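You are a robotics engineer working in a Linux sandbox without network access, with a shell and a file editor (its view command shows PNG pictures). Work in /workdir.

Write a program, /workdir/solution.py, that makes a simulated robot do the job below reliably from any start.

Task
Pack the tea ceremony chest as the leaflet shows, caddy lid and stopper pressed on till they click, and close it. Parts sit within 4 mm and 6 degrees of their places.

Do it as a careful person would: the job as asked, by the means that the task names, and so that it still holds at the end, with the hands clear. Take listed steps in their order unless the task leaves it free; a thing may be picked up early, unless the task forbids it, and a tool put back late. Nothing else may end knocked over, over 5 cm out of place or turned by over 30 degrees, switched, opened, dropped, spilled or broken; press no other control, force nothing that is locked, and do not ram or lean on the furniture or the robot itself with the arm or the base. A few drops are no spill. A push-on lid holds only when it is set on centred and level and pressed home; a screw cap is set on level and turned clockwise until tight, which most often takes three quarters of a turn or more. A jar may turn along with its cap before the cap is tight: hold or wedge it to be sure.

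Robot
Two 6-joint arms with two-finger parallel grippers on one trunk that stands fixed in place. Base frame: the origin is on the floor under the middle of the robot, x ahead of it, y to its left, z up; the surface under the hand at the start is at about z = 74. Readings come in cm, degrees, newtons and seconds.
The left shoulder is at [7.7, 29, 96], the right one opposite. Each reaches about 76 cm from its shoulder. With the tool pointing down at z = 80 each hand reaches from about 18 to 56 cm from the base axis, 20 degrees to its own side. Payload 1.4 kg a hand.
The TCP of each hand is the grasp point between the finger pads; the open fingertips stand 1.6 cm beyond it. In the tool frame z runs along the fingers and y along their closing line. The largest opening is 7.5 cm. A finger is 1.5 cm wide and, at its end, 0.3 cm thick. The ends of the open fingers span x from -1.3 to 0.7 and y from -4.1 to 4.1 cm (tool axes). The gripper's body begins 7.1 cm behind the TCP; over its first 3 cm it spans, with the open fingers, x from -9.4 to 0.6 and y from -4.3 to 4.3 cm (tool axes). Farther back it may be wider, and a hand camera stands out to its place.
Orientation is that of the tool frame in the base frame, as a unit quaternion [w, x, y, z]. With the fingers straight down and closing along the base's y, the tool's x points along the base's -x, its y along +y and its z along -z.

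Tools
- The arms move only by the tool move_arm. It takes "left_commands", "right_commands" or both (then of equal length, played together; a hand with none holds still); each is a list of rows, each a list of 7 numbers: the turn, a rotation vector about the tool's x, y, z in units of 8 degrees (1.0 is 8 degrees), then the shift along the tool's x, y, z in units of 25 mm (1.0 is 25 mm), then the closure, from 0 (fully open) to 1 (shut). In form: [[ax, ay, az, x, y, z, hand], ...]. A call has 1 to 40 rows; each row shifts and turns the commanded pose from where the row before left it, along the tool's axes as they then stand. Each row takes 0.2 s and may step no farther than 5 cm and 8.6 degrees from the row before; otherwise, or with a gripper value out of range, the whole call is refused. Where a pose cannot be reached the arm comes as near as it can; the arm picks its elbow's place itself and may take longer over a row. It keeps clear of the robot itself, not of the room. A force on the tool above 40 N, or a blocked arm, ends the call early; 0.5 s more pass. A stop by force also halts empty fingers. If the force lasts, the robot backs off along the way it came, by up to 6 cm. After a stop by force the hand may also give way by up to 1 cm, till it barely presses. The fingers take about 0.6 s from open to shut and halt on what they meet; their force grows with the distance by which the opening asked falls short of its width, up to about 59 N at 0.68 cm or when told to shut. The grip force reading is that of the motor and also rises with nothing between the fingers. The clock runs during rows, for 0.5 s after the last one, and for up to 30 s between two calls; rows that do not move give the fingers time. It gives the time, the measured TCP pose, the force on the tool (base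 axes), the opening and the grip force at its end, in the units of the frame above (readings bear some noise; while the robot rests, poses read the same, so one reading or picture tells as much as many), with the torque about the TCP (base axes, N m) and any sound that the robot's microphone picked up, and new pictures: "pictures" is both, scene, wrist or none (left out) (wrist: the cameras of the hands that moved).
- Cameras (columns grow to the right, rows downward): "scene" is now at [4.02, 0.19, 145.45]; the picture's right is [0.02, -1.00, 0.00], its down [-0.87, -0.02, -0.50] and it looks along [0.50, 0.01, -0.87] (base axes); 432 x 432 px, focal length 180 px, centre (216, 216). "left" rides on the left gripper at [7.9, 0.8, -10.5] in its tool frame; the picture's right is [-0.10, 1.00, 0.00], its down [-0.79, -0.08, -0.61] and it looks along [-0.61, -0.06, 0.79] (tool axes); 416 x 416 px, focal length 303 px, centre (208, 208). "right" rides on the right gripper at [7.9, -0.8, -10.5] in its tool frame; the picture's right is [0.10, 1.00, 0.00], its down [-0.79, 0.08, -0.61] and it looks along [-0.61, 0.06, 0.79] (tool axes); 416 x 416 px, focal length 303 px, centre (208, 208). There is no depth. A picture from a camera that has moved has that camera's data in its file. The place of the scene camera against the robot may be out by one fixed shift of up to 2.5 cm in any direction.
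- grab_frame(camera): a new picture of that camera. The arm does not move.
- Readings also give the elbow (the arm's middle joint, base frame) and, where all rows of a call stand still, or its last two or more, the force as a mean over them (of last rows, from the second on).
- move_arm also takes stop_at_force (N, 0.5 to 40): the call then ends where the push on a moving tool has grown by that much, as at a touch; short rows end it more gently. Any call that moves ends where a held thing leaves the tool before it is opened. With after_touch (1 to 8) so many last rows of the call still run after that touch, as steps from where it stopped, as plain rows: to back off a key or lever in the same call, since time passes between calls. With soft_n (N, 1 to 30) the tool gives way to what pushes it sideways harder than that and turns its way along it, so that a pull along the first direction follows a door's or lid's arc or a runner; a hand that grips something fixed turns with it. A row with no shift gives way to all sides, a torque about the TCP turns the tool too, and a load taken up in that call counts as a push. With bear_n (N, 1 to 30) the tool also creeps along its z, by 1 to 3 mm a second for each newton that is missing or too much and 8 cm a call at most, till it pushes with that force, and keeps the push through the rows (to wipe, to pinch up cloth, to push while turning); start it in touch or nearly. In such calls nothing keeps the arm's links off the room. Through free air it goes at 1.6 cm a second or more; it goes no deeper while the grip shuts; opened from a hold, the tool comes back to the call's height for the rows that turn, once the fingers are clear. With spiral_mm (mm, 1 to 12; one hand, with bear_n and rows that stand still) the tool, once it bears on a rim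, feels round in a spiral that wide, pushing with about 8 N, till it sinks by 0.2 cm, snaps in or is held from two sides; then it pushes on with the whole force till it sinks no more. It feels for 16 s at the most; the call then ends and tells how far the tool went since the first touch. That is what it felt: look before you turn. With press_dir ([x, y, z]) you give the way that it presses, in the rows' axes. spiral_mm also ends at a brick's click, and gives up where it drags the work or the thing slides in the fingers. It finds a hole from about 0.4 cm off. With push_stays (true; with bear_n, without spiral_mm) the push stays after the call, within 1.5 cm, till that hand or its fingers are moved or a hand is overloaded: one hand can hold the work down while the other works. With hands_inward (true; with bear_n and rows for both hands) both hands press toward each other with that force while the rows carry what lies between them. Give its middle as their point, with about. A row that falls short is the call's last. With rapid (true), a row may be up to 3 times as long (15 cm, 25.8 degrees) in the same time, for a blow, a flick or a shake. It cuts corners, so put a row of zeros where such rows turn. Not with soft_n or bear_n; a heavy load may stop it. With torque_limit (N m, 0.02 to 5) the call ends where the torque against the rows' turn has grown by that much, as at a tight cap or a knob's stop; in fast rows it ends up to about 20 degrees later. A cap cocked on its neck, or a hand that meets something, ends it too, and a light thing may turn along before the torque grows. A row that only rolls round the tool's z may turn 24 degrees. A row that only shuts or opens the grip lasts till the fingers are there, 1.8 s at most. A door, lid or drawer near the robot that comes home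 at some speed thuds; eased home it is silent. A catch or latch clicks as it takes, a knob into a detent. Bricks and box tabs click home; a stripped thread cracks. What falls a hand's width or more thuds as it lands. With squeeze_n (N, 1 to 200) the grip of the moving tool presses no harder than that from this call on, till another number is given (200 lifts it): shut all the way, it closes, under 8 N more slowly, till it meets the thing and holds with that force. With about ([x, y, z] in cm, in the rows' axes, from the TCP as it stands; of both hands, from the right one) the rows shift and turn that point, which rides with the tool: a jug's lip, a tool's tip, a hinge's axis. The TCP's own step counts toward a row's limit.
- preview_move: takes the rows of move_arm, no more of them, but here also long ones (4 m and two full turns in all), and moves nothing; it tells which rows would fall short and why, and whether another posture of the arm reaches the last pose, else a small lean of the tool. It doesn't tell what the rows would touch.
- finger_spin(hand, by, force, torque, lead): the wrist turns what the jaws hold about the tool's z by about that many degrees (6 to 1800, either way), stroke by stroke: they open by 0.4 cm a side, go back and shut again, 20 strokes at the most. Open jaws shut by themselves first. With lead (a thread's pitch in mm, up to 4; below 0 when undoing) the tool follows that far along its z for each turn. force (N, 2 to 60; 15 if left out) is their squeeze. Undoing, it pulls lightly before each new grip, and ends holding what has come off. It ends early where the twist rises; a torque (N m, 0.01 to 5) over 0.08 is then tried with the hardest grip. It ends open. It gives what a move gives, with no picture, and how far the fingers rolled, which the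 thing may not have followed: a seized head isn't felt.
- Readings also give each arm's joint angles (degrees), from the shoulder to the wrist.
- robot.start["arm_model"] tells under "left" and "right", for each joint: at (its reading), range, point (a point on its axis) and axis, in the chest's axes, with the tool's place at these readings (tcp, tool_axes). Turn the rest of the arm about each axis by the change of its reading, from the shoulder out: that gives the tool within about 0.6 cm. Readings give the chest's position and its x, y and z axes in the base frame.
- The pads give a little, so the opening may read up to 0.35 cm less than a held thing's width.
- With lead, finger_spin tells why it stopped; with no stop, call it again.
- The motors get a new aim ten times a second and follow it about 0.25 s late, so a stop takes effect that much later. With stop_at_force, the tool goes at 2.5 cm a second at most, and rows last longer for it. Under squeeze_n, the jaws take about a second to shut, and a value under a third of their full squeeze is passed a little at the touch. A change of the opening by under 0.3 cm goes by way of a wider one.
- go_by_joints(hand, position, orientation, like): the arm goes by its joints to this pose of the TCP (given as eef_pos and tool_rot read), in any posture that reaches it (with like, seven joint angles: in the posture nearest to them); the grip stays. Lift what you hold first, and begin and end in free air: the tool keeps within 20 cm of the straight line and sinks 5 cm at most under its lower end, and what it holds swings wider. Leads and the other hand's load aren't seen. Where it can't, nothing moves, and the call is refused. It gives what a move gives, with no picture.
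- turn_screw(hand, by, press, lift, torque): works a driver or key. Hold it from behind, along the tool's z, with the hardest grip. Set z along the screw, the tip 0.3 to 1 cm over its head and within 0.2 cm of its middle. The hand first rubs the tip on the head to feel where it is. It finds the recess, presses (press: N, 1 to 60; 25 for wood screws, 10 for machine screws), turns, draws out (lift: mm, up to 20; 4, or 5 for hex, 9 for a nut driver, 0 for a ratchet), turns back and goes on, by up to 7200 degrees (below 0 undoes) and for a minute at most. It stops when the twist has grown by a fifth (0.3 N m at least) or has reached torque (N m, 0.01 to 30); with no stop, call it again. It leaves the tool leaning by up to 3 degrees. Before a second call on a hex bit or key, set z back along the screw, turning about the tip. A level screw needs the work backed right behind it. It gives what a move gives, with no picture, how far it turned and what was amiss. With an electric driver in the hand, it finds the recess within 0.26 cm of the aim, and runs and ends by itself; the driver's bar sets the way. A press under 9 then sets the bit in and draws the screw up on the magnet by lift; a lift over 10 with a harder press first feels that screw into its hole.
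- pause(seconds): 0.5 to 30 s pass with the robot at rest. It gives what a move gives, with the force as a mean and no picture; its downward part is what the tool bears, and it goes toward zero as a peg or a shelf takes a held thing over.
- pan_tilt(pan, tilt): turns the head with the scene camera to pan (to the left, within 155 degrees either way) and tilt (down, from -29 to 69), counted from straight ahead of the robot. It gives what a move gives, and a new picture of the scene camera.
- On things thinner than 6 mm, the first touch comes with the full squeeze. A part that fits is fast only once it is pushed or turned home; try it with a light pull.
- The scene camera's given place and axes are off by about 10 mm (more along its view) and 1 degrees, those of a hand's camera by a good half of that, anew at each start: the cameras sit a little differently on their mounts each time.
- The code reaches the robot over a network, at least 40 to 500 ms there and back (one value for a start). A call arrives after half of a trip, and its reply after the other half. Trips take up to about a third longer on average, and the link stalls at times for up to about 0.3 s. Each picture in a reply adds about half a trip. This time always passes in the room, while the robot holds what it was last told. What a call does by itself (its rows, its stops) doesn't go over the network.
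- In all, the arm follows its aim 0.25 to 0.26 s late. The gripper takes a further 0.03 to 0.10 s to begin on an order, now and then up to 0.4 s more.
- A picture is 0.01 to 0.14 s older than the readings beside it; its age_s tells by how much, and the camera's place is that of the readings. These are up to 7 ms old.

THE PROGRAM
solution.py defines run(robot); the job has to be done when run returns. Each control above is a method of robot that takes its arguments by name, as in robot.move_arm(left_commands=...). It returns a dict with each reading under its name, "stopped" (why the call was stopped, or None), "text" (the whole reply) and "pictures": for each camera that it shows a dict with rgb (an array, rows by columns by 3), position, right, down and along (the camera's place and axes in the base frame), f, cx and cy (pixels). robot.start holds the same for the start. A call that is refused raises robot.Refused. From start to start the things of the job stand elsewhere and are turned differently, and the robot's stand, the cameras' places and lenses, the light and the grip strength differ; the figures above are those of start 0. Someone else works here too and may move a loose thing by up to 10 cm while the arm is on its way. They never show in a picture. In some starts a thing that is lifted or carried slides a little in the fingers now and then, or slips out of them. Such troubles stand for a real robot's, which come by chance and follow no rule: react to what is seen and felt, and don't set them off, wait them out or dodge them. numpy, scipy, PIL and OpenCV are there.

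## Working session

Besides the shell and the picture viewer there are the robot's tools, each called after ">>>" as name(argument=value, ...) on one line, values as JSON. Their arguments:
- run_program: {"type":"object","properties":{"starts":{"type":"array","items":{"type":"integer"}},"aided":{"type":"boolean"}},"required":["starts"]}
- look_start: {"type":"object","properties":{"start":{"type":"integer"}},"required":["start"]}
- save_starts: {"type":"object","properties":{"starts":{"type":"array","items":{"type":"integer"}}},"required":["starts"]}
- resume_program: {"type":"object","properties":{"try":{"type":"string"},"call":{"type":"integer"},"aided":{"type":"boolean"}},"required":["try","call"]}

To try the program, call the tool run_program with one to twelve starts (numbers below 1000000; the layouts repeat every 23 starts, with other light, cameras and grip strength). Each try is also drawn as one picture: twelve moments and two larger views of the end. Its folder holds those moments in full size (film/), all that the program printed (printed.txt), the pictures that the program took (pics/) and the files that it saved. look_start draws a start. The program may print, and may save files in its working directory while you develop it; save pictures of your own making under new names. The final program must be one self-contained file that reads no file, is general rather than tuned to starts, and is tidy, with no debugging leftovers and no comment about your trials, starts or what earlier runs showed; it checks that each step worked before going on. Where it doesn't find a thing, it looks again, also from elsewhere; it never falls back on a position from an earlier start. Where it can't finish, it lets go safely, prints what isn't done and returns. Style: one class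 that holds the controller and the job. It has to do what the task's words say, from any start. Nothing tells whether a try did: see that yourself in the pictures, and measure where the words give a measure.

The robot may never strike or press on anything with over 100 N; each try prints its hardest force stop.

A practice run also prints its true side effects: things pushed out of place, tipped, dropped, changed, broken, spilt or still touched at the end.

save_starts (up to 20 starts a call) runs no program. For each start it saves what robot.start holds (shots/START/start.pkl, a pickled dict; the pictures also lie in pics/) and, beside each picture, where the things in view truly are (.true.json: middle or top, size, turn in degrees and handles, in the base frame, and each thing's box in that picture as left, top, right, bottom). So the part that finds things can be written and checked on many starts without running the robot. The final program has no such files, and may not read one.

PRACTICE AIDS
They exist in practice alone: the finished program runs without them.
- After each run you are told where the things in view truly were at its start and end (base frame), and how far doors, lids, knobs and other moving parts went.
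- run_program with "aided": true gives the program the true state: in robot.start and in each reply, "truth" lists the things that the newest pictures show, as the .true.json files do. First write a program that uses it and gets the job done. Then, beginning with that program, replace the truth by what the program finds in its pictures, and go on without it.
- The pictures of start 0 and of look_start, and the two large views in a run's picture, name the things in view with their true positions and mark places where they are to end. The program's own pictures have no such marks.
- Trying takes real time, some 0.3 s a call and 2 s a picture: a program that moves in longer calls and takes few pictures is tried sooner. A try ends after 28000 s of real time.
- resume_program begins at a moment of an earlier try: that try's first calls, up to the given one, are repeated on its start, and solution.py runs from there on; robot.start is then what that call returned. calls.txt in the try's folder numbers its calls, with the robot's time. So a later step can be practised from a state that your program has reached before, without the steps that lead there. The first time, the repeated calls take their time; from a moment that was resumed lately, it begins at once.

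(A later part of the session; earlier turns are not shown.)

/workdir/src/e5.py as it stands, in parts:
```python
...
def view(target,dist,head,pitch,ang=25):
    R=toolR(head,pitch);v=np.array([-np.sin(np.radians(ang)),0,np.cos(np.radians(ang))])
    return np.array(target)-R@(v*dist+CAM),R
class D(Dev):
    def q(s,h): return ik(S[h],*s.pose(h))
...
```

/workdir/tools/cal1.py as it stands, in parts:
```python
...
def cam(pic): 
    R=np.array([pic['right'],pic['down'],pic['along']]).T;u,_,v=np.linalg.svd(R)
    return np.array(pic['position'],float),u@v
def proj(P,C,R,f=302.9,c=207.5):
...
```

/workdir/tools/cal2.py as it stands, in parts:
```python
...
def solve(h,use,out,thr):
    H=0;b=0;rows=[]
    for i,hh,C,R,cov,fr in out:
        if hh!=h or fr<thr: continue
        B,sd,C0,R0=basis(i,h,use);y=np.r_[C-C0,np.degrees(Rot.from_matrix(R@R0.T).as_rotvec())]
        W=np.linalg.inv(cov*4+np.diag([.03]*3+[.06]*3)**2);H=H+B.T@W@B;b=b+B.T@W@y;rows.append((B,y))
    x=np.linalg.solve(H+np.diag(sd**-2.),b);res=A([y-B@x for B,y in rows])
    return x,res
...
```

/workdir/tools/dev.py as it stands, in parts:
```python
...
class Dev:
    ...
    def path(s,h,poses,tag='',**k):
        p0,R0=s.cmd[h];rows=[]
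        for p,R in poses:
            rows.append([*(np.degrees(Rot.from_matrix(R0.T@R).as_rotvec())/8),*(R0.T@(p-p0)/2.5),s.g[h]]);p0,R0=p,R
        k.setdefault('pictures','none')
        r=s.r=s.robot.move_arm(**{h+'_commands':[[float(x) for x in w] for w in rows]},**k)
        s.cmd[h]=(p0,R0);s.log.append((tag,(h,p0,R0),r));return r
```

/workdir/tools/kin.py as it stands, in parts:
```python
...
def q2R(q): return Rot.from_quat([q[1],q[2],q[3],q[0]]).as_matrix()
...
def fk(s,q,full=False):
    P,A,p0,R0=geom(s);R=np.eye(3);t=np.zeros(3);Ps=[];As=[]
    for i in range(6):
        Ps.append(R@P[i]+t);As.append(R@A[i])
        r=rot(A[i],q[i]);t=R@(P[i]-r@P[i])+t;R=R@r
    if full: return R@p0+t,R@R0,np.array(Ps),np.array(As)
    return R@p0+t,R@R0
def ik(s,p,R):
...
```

```bash
cd /workdir; cat > tools/stiff.py <<'E'
from kin import *
import pickle
S={'left':1,'right':-1}
for f in ('008_start7','010_start2'):
  l=pickle.load(open(f'runs/{f}/log.pkl','rb'))
  for hh in ['right']:
    X=[];Y=[];Q=[];D=[];qp=None;G=[]
    for t,c,r in l:
        if c is None or c[0]!=hh or any('out of reach' in k for k in r) or r['stopped']: continue
        h=hh;p=np.array(r[h+'_eef_pos']);Rt=q2R(r[h+'_tool_rot']);q=ik(S[h],p,Rt);qc=ik(S[h],c[1],c[2])
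        if q is None or qc is None or np.abs(q-qc).max()>3: continue
        _,_,P,A=fk(S[h],q,True);Jt=np.hstack([np.cross(A,(p-P)/100),A]);w=np.r_[r[h+'_wrist_force'],r[h+'_moment']]
        X.append(np.linalg.inv(Jt)*np.radians(q-qc));Y.append(w);Q.append((t,q-qc,Jt@w,w,p-c[1],q))
    X=np.array(X);Y=np.array(Y)
    for sl in (slice(0,3),slice(3,6)):
        a=X[:,sl].reshape(-1,6);b=Y[:,sl].ravel();k=np.linalg.lstsq(a,b,rcond=None)[0];print(f,k,b.std(),(b-a@k).std())
    if f[2]=='8':
        for i,x in enumerate(Q):
            if i<19 or 30<i<44 or x[0][:2] in('C1','C2'): print(x[0],x[1],x[2],x[4],x[5]-Q[i-1][5] if x[0][0]=='B' else '')
E
python tools/stiff.py | sed 's/  */ /g'
```

```text
008_start7 [ 53.55 27.94 27.79 -6.81 7.59 -11.77] 2.0906744362122596 1.1626798407736192
008_start7 [-13.8 -0.62 -0.22 2.38 4.5 4.34] 0.04297731043052368 0.028271857316385197
A [-0.21 -0.57 0.91 0.32 -0.41 -0.28] [-0.09 0.7 1.67 1.15 0.01 -0.05] [-0.49 -0.26 -0.09] 
A [-0.17 -0.43 0.7 0.39 -0.39 -0.24] [-0.25 0.03 1.15 1.03 0.08 -0.08] [-0.44 -0.21 -0.09] 
A [-0.17 -0.46 0.65 0.47 -0.39 -0.24] [ 0.09 0.95 1.59 0.99 -0.04 -0.06] [-0.44 -0.21 -0.05] 
A [-0.14 -0.47 0.67 0.35 -0.35 -0.22] [ 0.21 0.14 0.94 0.76 -0.09 -0.02] [-0.41 -0.18 -0.04] 
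A [-0.13 -0.44 0.63 0.37 -0.35 -0.21] [ 0.1 0.05 0.86 0.76 -0.08 -0.02] [-0.4 -0.17 -0.04] 
B0 [-0.1 -0.53 0.61 0.23 -0.41 -0.17] [-0.24 0.01 0.86 0.76 0.12 -0.09] [-0.34 -0.1 0.05] [-0.09 0.41 -0.78 0.13 -0.11 -0.07]
B0 [ 0.05 -0.47 0.45 -0.02 -0.29 -0.07] [-0.21 0.73 1.59 1.03 0.1 -0.1 ] [-0.2 0.05 0.12] [ 0.03 0.56 -0.93 0.02 0.07 -0.01]
B0 [ 0.06 -0.48 0.58 -0.36 -0.22 0.04] [ 0.11 0.45 1.29 0.91 -0.09 0. ] [-0.13 0.07 0.1 ] [-0.11 0.48 -0.64 -0.07 0.02 -0. ]
B0 [ 0.06 -0.39 0.26 -0.38 -0.26 0.17] [ 0.1 0.23 1.44 1.15 -0.01 -0. ] [0.02 0.15 0.2 ] [-0.12 0.6 -1.1 0.26 -0.09 0.02]
B0 [ 0.11 -0.56 0.36 -0.31 -0.24 0.22] [ 0.02 0.81 1.7 1.12 -0.04 -0.01] [-0.05 0.17 0.27] [-0.06 0.34 -0.69 0.35 -0.03 -0.05]
B0 [-0.01 -0.18 -0.24 -0.22 -0.27 0.09] [-0.28 -0.46 -0.6 -0.36 0.09 -0.02] [0.2 0.16 0.29] [-0. -0.13 0.19 -0.2 0.01 -0.03]
B0 [ 0.01 0.34 -0.85 0.12 -0.33 0.01] [-0.11 -0.45 -0.7 -0.42 0.04 -0.06] [0.3 0.22 0.18] [ 0.13 0.01 0.17 0.06 -0.01 0.04]
B0 [ 0. 0.89 -1.08 0.52 -0.23 0.01] [-0.16 0.26 -0.35 -0.44 0.03 -0.01] [ 0.2 0.15 -0.16] [0.12 0.05 0.54 0.13 0.15 0.1 ]
B0 [-0.02 1.18 -0.62 0.49 -0.27 -0.1 ] [-0.09 -0.19 -0.77 -0.57 0.01 -0.06] [-0.05 0.04 -0.61] [ 0.1 -0.21 1.22 -0.3 0.01 -0. ]
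B0 [-0.16 1.26 -0.87 0.9 -0.37 -0.2 ] [-0.26 -0.44 -2.14 -1.65 0.1 -0.04] [-0.06 -0.06 -0.58] [-0.02 -0.41 0.51 0.14 -0.05 0.01]
B0 [-0.21 1.34 -0.97 1.15 -0.32 -0.25] [-0.62 -0.46 -1.31 -0.91 0.21 -0.1 ] [-0.1 -0.13 -0.61] [ 0.08 -0.41 0.65 0. 0.1 0.06]
B0 [-0.35 1.53 -1.12 1.1 -0.52 -0.47] [-0.43 -0.02 -0.8 -0.67 0.16 -0.09] [ 0. -0.17 -0.66] [-0.02 -0.3 0.59 -0.3 -0.14 -0.11]
B0 [-0.14 1.5 -1. 1.11 -0.43 -0.16] [-0.02 -0.54 -1.64 -1.14 -0.02 -0.06] [-0.12 -0.04 -0.7 ] [ 0.34 -0.51 0.86 -0.24 0.14 0.42]
B1 [-0.12 1.41 -0.82 1.04 -0.35 -0.27] [-0.55 0.02 -0.72 -0.6 0.19 -0.1 ] [-0.17 -0.08 -0.72] [ 0.34 0.1 -0.11 0.04 0.22 0.18]
B2 [ 0.36 1.28 -0.6 0.7 0.52 0.71] [ 0.48 0.01 -0.72 -0.64 -0.2 0.1 ] [-0.19 0.12 -0.69] [-0. -0.23 -0.02 0.12 0.02 -0.03]
B2 [ 0.35 1.42 -0.27 0.22 0.51 0.7 ] [ 0.46 0.69 -0.2 -0.52 -0.18 0.09] [-0.19 0.11 -0.92] [-0.01 -0.02 -0.02 0.04 -0.01 -0.01]
B2 [ 0.33 1.43 0.14 -0.2 0.51 0.68] [-0.04 0.44 0.18 -0.1 0.01 0.06] [-0.23 0.08 -1.1 ] [-0.02 -0.15 0.06 0.09 -0.01 -0.02]
B2 [ 0.26 1.42 0.23 -0.42 0.39 0.64] [-0.06 0.75 -0.52 -0.85 0.05 -0. ] [-0.18 0.08 -1.12] [-0.06 -0.17 -0.27 0.3 -0.11 -0.04]
B2 [ 0.36 1.34 0.5 -0.58 0.54 0.71] [-0.11 0.77 0.3 -0.13 0. 0.06] [-0.25 0.09 -1.18] [ 0.09 -0.24 -0.1 0.36 0.15 0.06]
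B2 [ 0.35 1.22 0.08 -0.04 0.54 0.7 ] [ 0.13 1.11 0.77 0.12 -0.04 0.06] [-0.23 0.09 -0.93] [-0.01 0.04 -0.06 0.02 -0. -0.01]
B2 [ 0.33 1.09 -0.29 0.46 0.53 0.68] [-0.03 0.17 -0.15 -0.18 0.02 0.04] [-0.22 0.08 -0.69] [-0.02 0.02 -0. -0.01 -0.01 -0.02]
B2 [ 0.25 0.97 -0.71 1. 0.49 0.6 ] [-0.11 -0.23 -0.9 -0.66 0.06 0.04] [-0.18 0.03 -0.44] [-0.08 0.04 -0.06 0.02 -0.03 -0.08]
B2 [ 0.26 0.74 -0.81 0.98 0.45 0.63] [ 0.01 -0.59 -1.13 -0.67 0.01 0.04] [-0.1 0.09 -0.22] [ 0.02 -0.06 0.25 -0.54 -0.04 0.03]
B2 [ 0.23 0.57 -0.74 0.97 0.46 0.6 ] [ 0.19 -0.46 -1.19 -0.78 -0.06 0.07] [-0.1 0.06 -0.13] [-0.03 -0. 0.41 -0.52 0.01 -0.03]
B2 [ 0.28 0.5 -0.84 1.01 0.5 0.61] [-0.2 -0.37 -0.76 -0.43 0.08 0.04] [-0.06 0.1 -0.03] [ 0.04 0.11 0.23 -0.47 0.03 0.01]
B2 [ 0.26 0.32 -1. 1.13 0.53 0.58] [ 0.37 -0.24 -0.32 -0.13 -0.1 0.06] [0.01 0.1 0.17] [-0.02 -0. 0.18 -0.4 0.03 -0.03]
B2 [ 0.22 0.13 -0.88 1.2 0.51 0.55] [ 0.25 -1. -1.4 -0.67 -0.08 0.06] [-0.04 0.05 0.24] [-0.04 -0.01 0.44 -0.44 -0.02 -0.04]
C1_10 [ 0.18 0.45 -0.06 0.26 0.22 0.1 ] [ 0.28 0.39 0.24 0.03 -0.12 0.02] [-0.16 0.03 -0.34] 
C1_10 [-0.04 0.45 -0.23 0.31 0.19 -0.12] [ 0.04 -0.22 -0.56 -0.36 0.01 0.01] [-0.02 -0.11 -0.25] 
C1_10 [ 0.14 0.33 0.12 0.04 0.01 -0.02] [ 0.07 -0.26 -0.82 -0.61 -0.04 -0.06] [-0.14 0.06 -0.32] 
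C1_10 [0.09 0.33 0.03 0.14 0.1 0.03] [ 0.11 0.42 -0. -0.22 -0.03 0.01] [-0.12 -0. -0.27] 
C2_8 [ 0.04 0.02 -0.26 0.41 0.18 0.08] [-0.3 -0.04 0.06 0.09 0.1 -0.06] [-0.03 -0.02 0.08] 
C2_8 [ 0.02 0.56 0.1 0.09 0.07 -0.02] [-0.01 0.28 0.26 0.07 0. -0.04] [-0.14 -0.06 -0.47] 
C2_8 [-0.11 0.28 0.03 0.31 -0.09 -0.11] [ 0.05 -0.01 0.38 0.35 -0.02 0.01] [-0.13 -0.12 -0.25] 
C2_8 [ 0.06 0.16 -0.11 0.24 0.12 -0.13] [-0.23 0.73 1.12 0.62 0.09 -0.06] [-0.05 -0.02 -0.08] 
C1_20 [0.11 0.26 0.02 0.24 0.23 0.02] [ 0.15 0.09 0.14 0.1 -0.09 0.03] [-0.14 -0.03 -0.24] 
C1_20 [ 0.03 0.3 -0.07 0.29 0.15 0.2 ] [ 0.24 -0.53 -0.77 -0.43 -0.11 0.08] [-0.1 -0.04 -0.21] 
C1_20 [ 0.03 0.33 -0.17 0.1 0.03 -0.02] [ 0.29 0.37 0.56 0.32 -0.13 0.06] [ 0.01 0.02 -0.16] 
C1_20 [-0.09 0.23 0.2 -0.07 -0. 0.1 ] [-0.16 0.22 -0.06 -0.14 0.04 -0.01] [-0.06 -0.09 -0.28] 
010_start2 [24.66 19.36 16.31 4.97 51.45 2.39] 2.436769279463681 2.039903847758455
010_start2 [-2.65 -1.01 2.01 -0.58 4.32 3.35] 0.05321757911295476 0.04411638580977443
```

```bash
cd /workdir; python - <<'E'
import pickle,cv2,numpy as np
l=pickle.load(open('runs/009_start2/log.pkl','rb'))
k=[(i,h,r[h+'_grip_width']) for i,(t,c,r) in enumerate(l) if t=='own' for h in r.get('pictures',{})];print(k)
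g=lambda a:(255*(a/255.)**.5).astype(np.uint8)
ims=[cv2.resize(g(l[i][2]['pictures'][h]['rgb'][140:,:,::-1]),None,fx=1.5,fy=1.5,interpolation=cv2.INTER_CUBIC) for i,h,w in k]
cv2.imwrite('tmp/m.png',np.vstack([np.hstack(ims[0::4]),np.hstack(ims[1::4])]))
E
```

```text
[(48, 'left', 7.5), (49, 'left', 5.6), (50, 'left', 3.81), (51, 'left', 1.9), (52, 'left', 0.0), (55, 'right', 7.5), (56, 'right', 5.6), (57, 'right', 3.81), (58, 'right', 1.9), (59, 'right', 0.0)]
```

View /workdir/tmp/m.png

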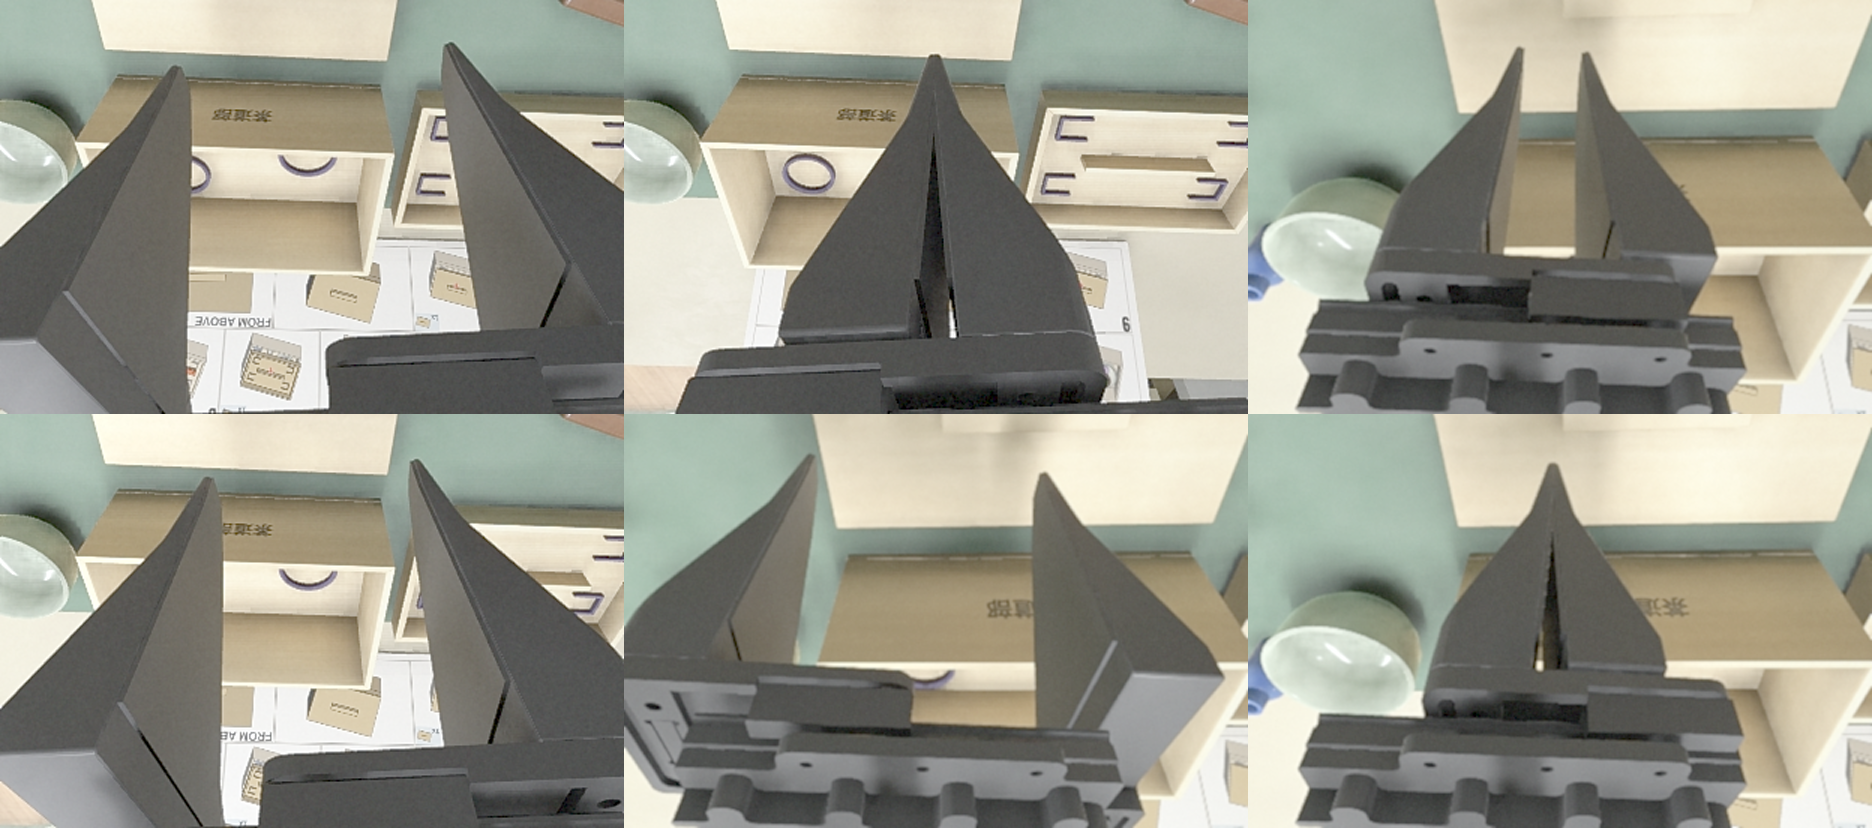

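```bash
cd /workdir; mkdir -p old; mv src/e*.py old/; cat > src/a_geom.py <<'E'
"""Pack the tea ceremony chest as its leaflet shows.

Lengths are in cm and angles in radians; a pose is a 4 x 4 matrix.  A part's own frame has its
origin in the middle of its underside, z up, and y along its long side.
"""
from functools import lru_cache
from types import SimpleNamespace as Record

import cv2
import numpy as np

DEG = np.pi / 180
UP = np.array([0.0, 0.0, 1.0])
TABLE = 74.0


# ---------------------------------------------------------------------------------- poses

def pose(at=(0, 0, 0), turn=(0, 0, 0)):
    """The pose with this origin and this rotation vector."""
    T = np.eye(4)
    T[:3, :3] = cv2.Rodrigues(np.array(turn, float))[0]
    T[:3, 3] = at
    return T


def yawed(angle, at=(0, 0, 0)):
    return pose(at, (0, 0, angle))


def nudge(twist):
    """The pose that belongs to six numbers: a shift and a rotation vector."""
    return pose(twist[:3], twist[3:])


def twist_of(T):
    return np.r_[T[:3, 3], cv2.Rodrigues(T[:3, :3].copy())[0].ravel()]


def inverse(T):
    return np.linalg.inv(T)


def shifted(T, by):
    return pose(by) @ T


def placed(T, at):
    return shifted(T, at - T[:3, 3])


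def apply(T, points):
    """Points carried by a pose, or by each pose of a stack."""
    return points @ np.swapaxes(T[..., :3, :3], -1, -2) + (T[..., None, :3, 3] if T.ndim > 2 else T[:3, 3])


def adjoint(T):
    """The matrix that takes a small twist from the frame T to the frame that T is given in."""
    R = T[:3, :3]
    return np.block([[R, np.cross(T[:3, 3], R.T).T], [np.zeros((3, 3)), R]])


def norm(v):
    return np.linalg.norm(v, axis=-1)


def unit(v):
    return v / np.maximum(norm(v), 1e-9)[..., None]


def wrap(angle):
    return (angle + np.pi) % (2 * np.pi) - np.pi


def yaw_of(T):
    return np.arctan2(-T[..., 0, 1], T[..., 1, 1])


def tilt_of(T):
    return np.arccos(np.clip(T[..., 2, 2], -1, 1))


def swung(T, old, new):
    """T turned about its own origin by the least turn that takes the direction old to new."""
    axis = np.cross(old, new)
    return placed(pose(turn=unit(axis) * np.arctan2(norm(axis), np.dot(old, new))) @ T, T[:3, 3])


# ----------------------------------------------------------------------------------- arms

SIDE = {"left": 1, "right": -1}
OTHER = {"left": "right", "right": "left"}
JOINT_LOW = np.array([-148, -88, 14, -88, 2, -118]) * DEG
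JOINT_HIGH = np.array([173, 118, 175, 88, 178, 118]) * DEG
WRIST = np.array([-4.4, 0.0, -16.63])

# Cuts through a finger in tool axes: z, back x, front x, inner y and outer y (from the pad).
FINGER = np.array([
    [1.55, -0.3, 0.55, 0.0, 0.2],
    [0.0, -1.7, 0.6, 0.0, 0.55],
    [-1.5, -2.9, 0.6, 0.05, 0.85],
    [-2.2, -3.4, 0.6, 0.08, 1.1],
    [-3.5, -4.35, 0.6, 0.15, 1.75],
    [-5.2, -5.8, 0.6, 0.25, 2.45],
    [-7.1, -9.4, 0.6, 0.35, 2.6]])

# Balls (x, y, z, radius) that cover the rest of a hand: its rail, its motor and its camera.
HAND_BALLS = np.array(
    [[x, y, -8.4, 1.6] for x in (-8.0, -5.6, -3.2, -0.8) for y in (-3, -1, 1, 3)]
    + [[-4.4, 0, z, 3.4] for z in (-11.5, -14.0, -16.6)]
    + [[x, 0, -10.5, 1.0] for x in (1.5, 3.0, 4.5, 6.0)] + [[7.9, 0, -10.5, 1.7]])


def shoulder(hand):
    return np.array([6.0, 30.0 * SIDE[hand], 96.0])


def aim(at, heading, pitch, roll=0.0):
    """A tool pose: fingers down, leaned by pitch towards the heading, the camera trailing."""
    return yawed(heading, at) @ pose(turn=(roll, 0, 0)) @ pose(turn=(0, np.pi - pitch, 0))


def forward(hand, q):
    """Tool pose, points on the joint axes, and each joint's twist in the base frame."""
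    s = SIDE[hand]
    points = shoulder(hand) + [[0, 0, 0], [2, 0, 0], [2, 0, 26.4], [-4, 0, 50.9], [-4, 0, 58.3], [-4, 0, 58.3]]
    axes = np.array([[0, 0, -s], [0, 1, 0], [0, 1, 0], [0, 1, 0], [-s, 0, 0], [0, 1, 0]], float)
    tool = pose(points[5], (s * np.pi / 2, 0, 0)) @ pose(-WRIST)
    T = np.eye(4)
    for j in range(6):
        step = pose(points[j], axes[j] * q[j])
        step[:3, 3] -= step[:3, :3] @ points[j]
        points[j], axes[j] = apply(T, points[j]), T[:3, :3] @ axes[j]
        T = T @ step
    return T @ tool, points, np.hstack([np.cross(points, axes), axes]).T


def joints_for(hand, T):
    """Joint angles for a tool pose or a stack of them; NaN where the arm is too short."""
    s = SIDE[hand]
    R = T[..., :3, :3]
    wrist = T[..., :3, 3] + R @ WRIST - shoulder(hand)
    bearing = np.arctan2(wrist[..., 1], wrist[..., 0])
    cos, sin = np.cos(bearing)[..., None], np.sin(bearing)[..., None]
    out, across = cos * R[..., 0, :] + sin * R[..., 1, :], cos * R[..., 1, :] - sin * R[..., 0, :]
    slope = np.arctan2(out[..., 2], R[..., 2, 2])
    level = np.cos(slope)[..., None] * out - np.sin(slope)[..., None] * R[..., 2, :]
    u, v = norm(wrist[..., :2]) - 2 - 7.4 * np.sin(slope), wrist[..., 2] - 7.4 * np.cos(slope)
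    upper, fore = 26.4, np.hypot(6, 24.5)
    with np.errstate(invalid="ignore"):
        bend = np.arccos((u * u + v * v - upper ** 2 - fore ** 2) / (2 * upper * fore))
    lift = np.arctan2(u, v) - np.arctan2(fore * np.sin(bend), upper + fore * np.cos(bend))
    elbow = bend + np.arctan2(6, 24.5)
    return np.stack([-s * bearing, lift, elbow, wrap(slope - lift - elbow),
                     np.arccos(np.clip(-s * across[..., 2], -1, 1)),
                     np.arctan2(s * level[..., 1], level[..., 0])], -1)


def joint_room(q):
    """How far the joints are from their nearest limit."""
    return np.nan_to_num(np.minimum(q - JOINT_LOW, JOINT_HIGH - q).min(-1), nan=-1.0)


def finger_cuts(opening, side):
    """The corners of one finger, cut by cut."""
    z, back, front, inner, outer = FINGER.T
    corners = [(back, inner), (back, outer), (front, outer), (front, inner)][::side]
    return np.stack([np.c_[x, side * (opening / 2 + y), z] for x, y in corners], 1)


def hand_balls(opening):
    """Balls that cover a whole hand; those along the fingers have no radius."""
    z = np.array([1.55, 1.0, 0.4, -0.3, -1.0, -1.7, -2.4, -3.1, -3.8, -4.5, -5.2, -6.1, -7.1])
    back, front, inner, outer = (np.interp(-z, -FINGER[:, 0], column) for column in FINGER.T[1:])
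    return np.vstack([np.c_[back + t * (front - back), side * (opening / 2 + y), z, 0 * z]
                      for side in (1, -1) for t in (0, 0.5, 1) for y in (inner, outer)] + [HAND_BALLS])


def arm_balls(hand, q):
    """Balls in the base frame that cover an arm up to its fingers."""
    tool, points, _ = forward(hand, q)
    links = np.vstack([np.linspace(points[j], points[j + 1], n) for j, n in ((1, 9), (2, 9), (3, 3))])
    return np.vstack([np.c_[links, np.full(len(links), 4.5)],
                      np.c_[apply(tool, HAND_BALLS[:, :3]), HAND_BALLS[:, 3]]])


# --------------------------------------------------------------------------------- shapes

CELL = 0.025
RIM = 3.0


def loft_edges(rings):
    """Short pieces of the edges of a body that is given as rings of corners.

    A row holds: the middle, the piece as a vector, the normals of both faces, a rank in 0..1.
    """
    turned = np.roll(rings, -1, 1)
    normals = unit(np.cross(turned[1:] - rings[:-1], rings[1:] - turned[:-1]))
    around = np.concatenate([rings[1:-1], turned[1:-1], normals[:-1], normals[1:]], -1)
    along = np.concatenate([rings[:-1], rings[1:], np.roll(normals, 1, 1), normals], -1)
    lines = np.vstack([around.reshape(-1, 12), along.reshape(-1, 12)])
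    lines = lines[norm(lines[:, 6:9] - lines[:, 9:]) > 0.01]
    count = np.ceil(norm(lines[:, 3:6] - lines[:, :3]) / 0.15).astype(int)
    index = np.arange(count.sum()) - np.repeat(np.cumsum(count) - count, count)
    lines, count = np.repeat(lines, count, 0), np.repeat(count, count)
    piece = (lines[:, 3:6] - lines[:, :3]) / count[:, None]
    return np.c_[lines[:, :3] + (index[:, None] + 0.5) * piece, piece, lines[:, 6:],
                 np.arange(len(lines)) * 0.618034 % 1]


def solid(profile, at=(0, 0), stretch=None, gap=-99.0):
    """A profile of (radius, height) points swept round a circle.

    With stretch it goes round a rectangle whose half length is the radius plus stretch; gap
    leaves out the middle of that length.
    """
    profile, at = np.array(profile, float), np.r_[at, 0.0]
    sides = 48 if stretch is None else 4
    angle = (np.arange(sides) + 0.5) * 2 * np.pi / sides
    r, z = profile[:, :1] / (1 if stretch is None else np.sqrt(0.5)), profile[:, 1:]
    edges = loft_edges(at + np.stack([r * np.cos(angle), r * np.sin(angle)
                                      + (stretch or 0) * np.sign(np.sin(angle)), z + 0 * angle], -1))
    radius, top = profile.max(0)
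    inside = np.zeros((int((top + 2 * RIM) / CELL), int((radius + RIM) / CELL)), np.uint8)
    cv2.fillPoly(inside, [np.round((profile + [0, RIM]) / CELL).astype(np.int32)], 1)
    field = CELL * (cv2.distanceTransform(1 - inside, cv2.DIST_L2, 5)
                    - np.maximum(cv2.distanceTransform(inside, cv2.DIST_L2, 5) - 1, 0))
    half = np.array([radius, radius + (stretch or 0), 0])
    return Record(at=at, stretch=stretch, gap=gap, field=field, edges=edges[abs(edges[:, 1]) > gap],
                  low=at - half + UP * z.min(), high=at + half + UP * top)


def solid_distance(body, points):
    """Signed distance from a solid, good up to RIM."""
    x, y = abs(points[..., 0] - body.at[0]), abs(points[..., 1] - body.at[1])
    r = np.hypot(x, y) if body.stretch is None else np.maximum(x, y - body.stretch)
    row = np.clip((points[..., 2] + RIM) / CELL + 0.5, 0, body.field.shape[0] - 1).astype(int)
    column = np.minimum(r / CELL + 0.5, body.field.shape[1] - 1).astype(int)
    return np.maximum(body.field[row, column], body.gap - y)


def distance(name, T, points):
    """Signed distance of points from a part that has the pose T."""
    shape, local = PARTS[name], apply(inverse(T), points)
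    result = np.full(local.shape[:-1], RIM)
    near = ((local > shape.low - RIM) & (local < shape.high + RIM)).all(-1)
    result[near] = np.min([solid_distance(body, local[near]) for body in shape.solids], 0)
    return np.minimum(result, RIM)


def hides(name, T, points, eye):
    """Which of the points a part hides from the eye."""
    start, result = apply(inverse(T), points), np.zeros(len(points), bool)
    ray = apply(inverse(T), eye) - start + 1e-9
    steps = 0.5 - 0.5 * np.cos(np.linspace(0.1, np.pi - 0.1, 30))
    for body in PARTS[name].solids:
        a, b = (body.low - start) / ray, (body.high - start) / ray
        enter, leave = np.minimum(a, b).max(1).clip(0), np.maximum(a, b).min(1).clip(max=1)
        k = np.flatnonzero((leave > enter + 1e-4) & ~result)
        if len(k):
            t = enter[k, None] + (leave - enter)[k, None] * steps
            result[k] = solid_distance(body, start[k, None] + t[..., None] * ray[k, None]).min(1) < -0.03
    return result


def ring(inner, outer, low, high, **where):
    return solid([(inner, low), (outer, low), (outer, high), (inner, high), (inner, low), (outer, low)], **where)


def block(half, low, high, bevel=0.0, **where):
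    top = [(half, high - bevel), (half - bevel, high)] if bevel else [(half, high)]
    return solid([(0, low), (half, low), *top, (0, high)], **where)


def part(colours, *solids):
    low, high = np.min([s.low for s in solids], 0), np.max([s.high for s in solids], 0)
    return Record(colours=colours.split(), solids=solids, edges=np.vstack([s.edges for s in solids]),
                  round=solids[0].stretch is None, low=low, high=high, middle=(low + high) / 2,
                  radius=norm(high - low) / 2)


E
cat > src/b_parts.py <<'E'
PARTS = {
    "board": part("green", block(17, 0, 1, stretch=20), ring(1.0, 1.55, 1, 1.8, at=(-11.6, -17.05)),
                  ring(0.6, 1.1, 1, 1.4, at=(-4.5, -32.6))),
    "chest": part("wood", solid([(0, 0), (7.5, 0), (7.5, 8.6), (6.9, 8.6), (6.9, 0.7), (0, 0.7)], stretch=3.6),
                  ring(2.35, 2.75, 0.7, 1.2, at=(0, 5.2)), ring(2.1, 2.5, 0.7, 1.2, at=(3.3, -6.6)),
                  ring(2.0, 2.4, 0.7, 1.2, at=(-3.3, -7.0)), ring(1.4, 1.8, 0.7, 1.2, at=(-4.0, -1.8))),
    "tier": part("wood", solid([(0, 0), (6.75, 0), (6.75, 0.4), (7.5, 0.4), (7.5, 3.2), (6.9, 3.2), (6.9, 0.7),
                                (0, 0.7)], stretch=3.6), block(0.3, 0.7, 2.5, stretch=5.7),
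                 *(ring(1.05, 1.35, 0.7, 1.15, at=(x, 0), stretch=7.6, gap=6) for x in (-3.6, 3.6))),
    "lid": part("wood", solid([(0, 0), (6.75, 0), (6.75, 0.5), (7.5, 0.5), (7.5, 1.2), (0, 1.2)], stretch=3.6),
                block(0.6, 1.2, 2.6, stretch=3.9)),
    "bowl": part("celadon", solid([(0, 0), (2.25, 0), (2.25, 0.7), (3.6, 1.3), (4.5, 2.6), (4.8, 4.0), (4.8, 5.6),
                                   (4.3, 5.6), (4.3, 4.0), (4.0, 2.8), (3.3, 1.8), (2.2, 1.2), (0, 1.2)])),
    "pad": part("purple", block(2.1, 0, 0.9)),
    "jar": part("blue", solid([(0, 0), (1.9, 0), (1.9, 2.7), (1.5, 3.5), (0.95, 4.0), (0.95, 5.0), (0.6, 5.0),
                               (0.6, 0.3), (0, 0.3)])),
    "caddy": part("red tea", solid([(0, 0), (1.6, 0), (2.1, 0.7), (2.3, 2.0), (2.3, 2.7), (1.93, 2.7), (1.93, 3.2),
                                    (1.7, 3.2), (1.7, 3.1), (0, 3.1)])),
    "cap": part("red", solid([(0, 0.6), (2.0, 0.6), (2.0, 0), (2.3, 0), (2.3, 1.1), (1.95, 1.65), (0.9, 1.9),
                              (0, 2.0)])),
    "fan": part("orange", block(0.9, 0, 1.6, stretch=7.6)),
    "case": part("brown", block(0.9, 0, 1.7, 0.15, stretch=7.6)),
    "holder": part("pink", solid([(0, 0), (1.3, 0), (1.3, 4.0), (1.0, 4.0), (1.0, 0.3), (0, 0.3)])),
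    "tube": part("black", solid([(0, 0), (2.0, 0), (2.0, 5.0), (1.7, 5.0), (1.7, 0.3), (0, 0.3)])),
    "whisk": part("straw", solid([(0, 0), (1.2, 0), (1.5, 0.9), (0.9, 3.3), (0.9, 6.8), (0, 6.8)])),
    "stopper": part("straw", solid([(0, 0), (0.5, 0), (0.5, 0.6), (0.88, 0.6), (0.88, 2.2), (0, 2.2)])),
    "linen": part("white", block(0.85, 0, 6.0)),
}


E
cat > src/c_vision.py <<'E'
# --------------------------------------------------------------------------------- vision

def camera_pose(picture):
    u, _, v = np.linalg.svd(np.array([picture["right"], picture["down"], picture["along"]]).T)
    T = pose(picture["position"])
    T[:3, :3] = u @ v
    return T


def project(view, points):
    local = apply(inverse(view.pose), points)
    return local[..., :2] / np.maximum(local[..., 2:], 0.1) * view.focal + view.centre


def sample(image, pixels):
    """Image values at an array of pixel positions."""
    flat = pixels.reshape(-1, 2).astype(np.float32)
    grid = np.resize(flat, (len(flat) // 1024 + 1, 1024, 2))
    values = cv2.remap(image, grid, None, cv2.INTER_LINEAR, borderMode=cv2.BORDER_REPLICATE)
    return values.reshape((-1,) + image.shape[2:])[:len(flat)].reshape(pixels.shape[:-1] + image.shape[2:])


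def fill_hull(image, view, points, value):
    corners = np.clip(project(view, points.reshape(-1, 3)), -3000, 3000).round().astype(np.int32)
    cv2.fillConvexPoly(image, cv2.convexHull(corners), value)


def trace(edges, T, view, blockers, spacing=3.5):
    """The edges of a thing at pose T as a view should show them.

    Gives pixels, outward normals, how far each moves along its normal for a twist of the thing,
    which lie on an outline, and the share of the outline that is in sight.
    """
    eye = view.pose[:3, 3]
    ray = edges[:, :3] - apply(inverse(T), eye)
    first, second = (edges[:, 6:9] * ray).sum(1) < 0, (edges[:, 9:12] * ray).sum(1) < 0
    sharp = (edges[:, 6:9] * edges[:, 9:12]).sum(1) < 0.6
    keep = (first != second) | (first & second & sharp)
    edges, outline = edges[keep], (first != second)[keep]
    points = apply(T, edges[:, :3])
    pixels = project(view, points)
    run = project(view, points + edges[:, 3:6] @ T[:3, :3].T) - pixels
    keep = edges[:, 12] < norm(run) / spacing
    wanted = max(keep.sum(), 1)
    keep &= sample(view.clear, pixels) > 0.99
    for name, where in blockers.items():
        if keep.any():
            middle, sight = apply(where, PARTS[name].middle) - eye, unit(points[keep] - eye)
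            if norm(np.cross(sight, middle)).min() < PARTS[name].radius:
                keep[keep] = ~hides(name, where, points[keep], eye)
    edges, pixels = edges[keep], pixels[keep]
    normal = unit(run[keep])[:, ::-1] * [1, -1]
    to_camera = inverse(view.pose) @ T
    local = apply(to_camera, edges[:, :3])
    slope = np.c_[normal, -(normal * local[:, :2]).sum(1) / local[:, 2]] * (view.focal / local[:, 2:])
    slope = slope @ to_camera[:3, :3]
    outward = np.where((slope * (edges[:, 6:9] + edges[:, 9:12])).sum(1, keepdims=True) < 0, -1, 1)
    return Record(pixels=pixels, normal=normal * outward, outline=outline[keep], share=keep.sum() / wanted,
                  moves=np.c_[slope, np.cross(edges[:, :3], slope)] * outward)


def edge_peaks(view, lines, reach, colours):
    """Edges across each traced point: their offsets in pixels and their strengths in 0..1."""
    offsets = np.arange(-2 * reach - 4, 2 * reach + 5) / 2
    across = lines.pixels[:, None] + offsets[:, None] * lines.normal[:, None]
    along = (lines.normal[:, ::-1] * [1, -1])[:, None]
    rgb = sum(sample(view.rgb, across + step * along) for step in (-1.3, 0, 1.3)) / 3
    rise = norm(rgb[:, 2:] - rgb[:, :-2]).astype(np.float32)
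    around = cv2.dilate(rise, np.ones((1, 11), np.uint8))[:, 3:-3]
    before, here, after = rise[:, 2:-4], rise[:, 3:-3], rise[:, 4:-2]
    sharpness = np.maximum(here - 0.5 * np.minimum(rise[:, :-6], rise[:, 6:]), 0) ** 2
    noise = 3.0 + 0.025 * rgb[:, 4:-4].mean(-1)
    strength = (here > before) * (here >= after) * sharpness / (sharpness + noise ** 2) * here / (around + 1e-6)
    if colours:
        strength *= 0.35 + 0.65 * likeness(rgb[:, :-8] * view.gains, colours)
    return offsets[4:-4] + np.clip(0.25 * (before - after) / np.minimum(before - 2 * here + after, -1e-6),
                                   -0.25, 0.25), strength


def best_shift(moves, strength, reach):
    """The most likely way, in units of its uncertainty, to move traced points onto edges."""
    rng = np.random.default_rng(0)
    _, spread, modes = np.linalg.svd(moves / np.sqrt(len(moves)), full_matrices=False)
    moves, rows = moves @ modes.T, np.arange(len(moves))
    width, best = max(1.0, spread[0] / 3), np.zeros((1, 6))
    tries = 1.2 * rng.normal(size=(1200, 6)) * np.minimum(1, spread / width)
    while True:
        tries = np.vstack([best, tries])
        table = np.minimum(cv2.GaussianBlur(strength.astype(np.float32), (0, 1), 2 * width) * 5 * width, 1)
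        column = np.clip(2 * (tries @ moves.T + reach) + 0.5, 0, 4 * reach).astype(int)
        score = table[rows, column].mean(1) * min(40, len(moves) / 1.5) - 0.5 * (tries ** 2).sum(1)
        best = tries[np.argsort(-score)[:30]]
        if width < 0.9:
            return best[0] @ modes
        width *= 0.72
        tries = np.repeat(best, 20, 0) + rng.normal(size=(600, 6)) * np.minimum(0.5, 0.7 * width / (spread + 1e-9))


def fit(name, edges, T, covariance, views, blockers):
    """Fit a thing to the edges in some views, from a pose and its covariance (own axes).

    Gives the pose, the information that the edges hold, and the share of them that was found.
    """
    values, vectors = np.linalg.eigh(covariance)
    root = vectors * np.sqrt(values.clip(1e-12))
    colours = PARTS[name].colours if name in PARTS else ["black"]
    z = np.zeros(6)
    for width in (None, 2.0, 1.2, 0.9):
        now = T @ nudge(root @ z)
        others = {**blockers, name: now} if name in PARTS else blockers
        traced = [(view, trace(edges, now, view, others)) for view in views]
        traced = [(view, lines) for view, lines in traced if len(lines.pixels) >= 8]
        if not traced:
            return None
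        moves = np.vstack([lines.moves for _, lines in traced])
        scaled = moves @ root
        reach = int(2 * width + 1) if width else int(np.clip(3.5 * norm(scaled).max(), 4, 90))
        offset, strength = map(np.vstack, zip(*(edge_peaks(*pair, reach, colours) for pair in traced)))
        if width is None:
            some = slice(None, None, len(moves) // 350 + 1)
            z = best_shift(scaled[some], strength[some], reach)
            continue
        chosen = np.arange(len(moves)), (strength * np.exp(-0.5 * (offset / width) ** 2)).argmax(1)
        offset, strength, before = offset[chosen], strength[chosen], z
        variance = 0.25 * max(1, len(moves) / (30 * len(traced)))
        for _ in range(4):
            left = offset - scaled @ (z - before)
            weight = strength ** 2 / (1 + (left / (0.6 * width)) ** 2) / variance
            z = np.linalg.solve(scaled.T * weight @ scaled + np.eye(6),
                                scaled.T * weight @ (offset + scaled @ before))
    found = np.minimum(1, 1.3 * strength) * np.exp(-0.5 * (left / 0.8) ** 2)
    worth = np.where(np.concatenate([lines.outline for _, lines in traced]), 1.0, 0.5)
    return Record(pose=T @ nudge(root @ z), information=moves.T * weight @ moves, surprise=norm(z),
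                  pull=moves.T * weight @ (offset + scaled @ before), count=len(moves),
                  share=max(lines.share for _, lines in traced), match=found @ worth / worth.sum())


@lru_cache(64)
def finger_edges(opening):
    cuts = [finger_cuts(opening, side)[:-1] for side in (1, -1)]
    return np.vstack([loft_edges(np.concatenate([c[:1].mean(1, keepdims=True) + 0 * c[:1], c])) for c in cuts])


E
cat > src/c_colour.py <<'E'
def likeness(rgb, colours):
    return np.ones(rgb.shape[:-1])


E
cat > tools/lib.py <<'E'
import sys,glob,pickle,time,os
sys.path.insert(0,'/workdir/tools')
os.environ['OMP_NUM_THREADS']='1';os.environ['OPENBLAS_NUM_THREADS']='1'
for f in sorted(glob.glob('/workdir/src/[a-y]_*.py')): exec(compile(open(f).read(),f,'exec'))
np.set_printoptions(precision=2,suppress=True,linewidth=170)
A=np.array
def overlay(view,traces,s=2,crop=None):
    im=cv2.resize(view.rgb.clip(0,255).astype(np.uint8),None,fx=s,fy=s,interpolation=cv2.INTER_CUBIC)[:,:,::-1].copy()
    for t in traces:
        for u,o in zip(t.pixels,t.outline):
            x,y=np.round((u+.5)*s-.5).astype(int);im[y:y+1+(s>1.5),x:x+1+(s>1.5)]=(255,0,255) if o else (255,255,0)
    return im
def montage(ims,c,f='/workdir/tmp/m.png'):
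    H=max(i.shape[0] for i in ims);W=max(i.shape[1] for i in ims);c=min(c,len(ims));m=np.zeros((H*-(-len(ims)//c),W*c,3),np.uint8)
    for k,i in enumerate(ims): m[k//c*H:k//c*H+i.shape[0],k%c*W:k%c*W+i.shape[1]]=i
    cv2.imwrite(f,m)
def qpose(r,h):
    from scipy.spatial.transform import Rotation as Rot
    w,x,y,z=r[h+'_tool_rot'];return pose(r[h+'_eef_pos'],Rot.from_quat([x,y,z,w]).as_rotvec())
def rawview(pic,T):
    cl=np.pad(np.ones(np.array(pic['rgb'].shape[:2])-6,np.float32),3)
    return Record(rgb=cv2.GaussianBlur(pic['rgb'].astype(np.float32),(0,0),.6),pose=T,focal=pic['f'],centre=A([pic['cx'],pic['cy']])-.5,clear=cl,gains=np.ones(3))
E
cat > tools/fitfing.py <<'E'
import lib
from lib import *
lib.likeness=lambda rgb,c:np.clip((95-rgb.max(-1))/30,0,1)
G=[]
l=pickle.load(open('runs/009_start2/log.pkl','rb'))
for h in SIDE: G.append((h,[(r,r[h+'_grip_width']) for t,c,r in l if t=='own' and h in r.get('pictures',{})]))
for s in range(40):
    r=pickle.load(open(f'shots/{s}/start.pkl','rb'))
    for h in SIDE: G.append((h,[(r,r[h+'_grip_width'])]))
out=[];ims=[]
for h,L in G:
    r,w=L[0];M=inverse(qpose(r,h))@camera_pose(r['pictures'][h]);best=None
    for dz in(-1.4,-.7,0,.7,1.4):
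        M1=M@pose((0,0,dz));v=rawview(r['pictures'][h],M1);Ad=adjoint(M1)
        f=fit('fingers',finger_edges(w),np.eye(4),Ad@np.diag(A([.25,.25,.3,.012,.012,.012])**2)@Ad.T,[v],{})
        if best is None or f.match>best[0]: best=(f.match,inverse(f.pose)@M1)
    v.pose=best[1];out.append((h,L,M,best[1]));t=twist_of(inverse(M)@best[1])
    if len(ims)<12: print(h,'%.2f'%best[0],t[:3],t[3:]/DEG);ims.append(overlay(v,[trace(finger_edges(w),np.eye(4),v,{})],1)[120:])
montage(ims,4);pickle.dump(out,open('tmp/fing.pkl','wb'))
E
time python tools/fitfing.py
```

```text
left 0.62 [-0.06 -0.18  1.04] [-0.99  0.28  0.02]
right 0.66 [ 0.16  0.13 -1.3 ] [-0.82  0.43  0.23]
left 0.62 [0.18 0.32 0.14] [-0.44  1.05 -0.58]
right 0.62 [-0.12  0.14  1.05] [-0.26 -1.75  0.21]
left 0.62 [-0.07  0.22 -0.34] [-0.46  0.97 -0.16]
right 0.63 [ 0.29 -0.5  -0.57] [-0.58  1.25 -0.93]
left 0.61 [-0.24 -0.1   1.08] [-0.41  1.11 -0.2 ]
right 0.68 [ 0.02  0.11 -1.2 ] [-0.87  0.83  0.08]
left 0.66 [0.26 0.06 0.04] [-0.78 -0.35  0.65]
right 0.63 [-0.28 -0.19  0.18] [-0.77  0.38 -0.6 ]
left 0.63 [ 0.15 -0.06 -0.39] [-0.42  0.52  0.34]
right 0.63 [-0.12 -0.18  0.34] [-0.64  0.14 -0.16]
real	0m6.469s
user	0m5.952s
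sys	0m0.404s
```

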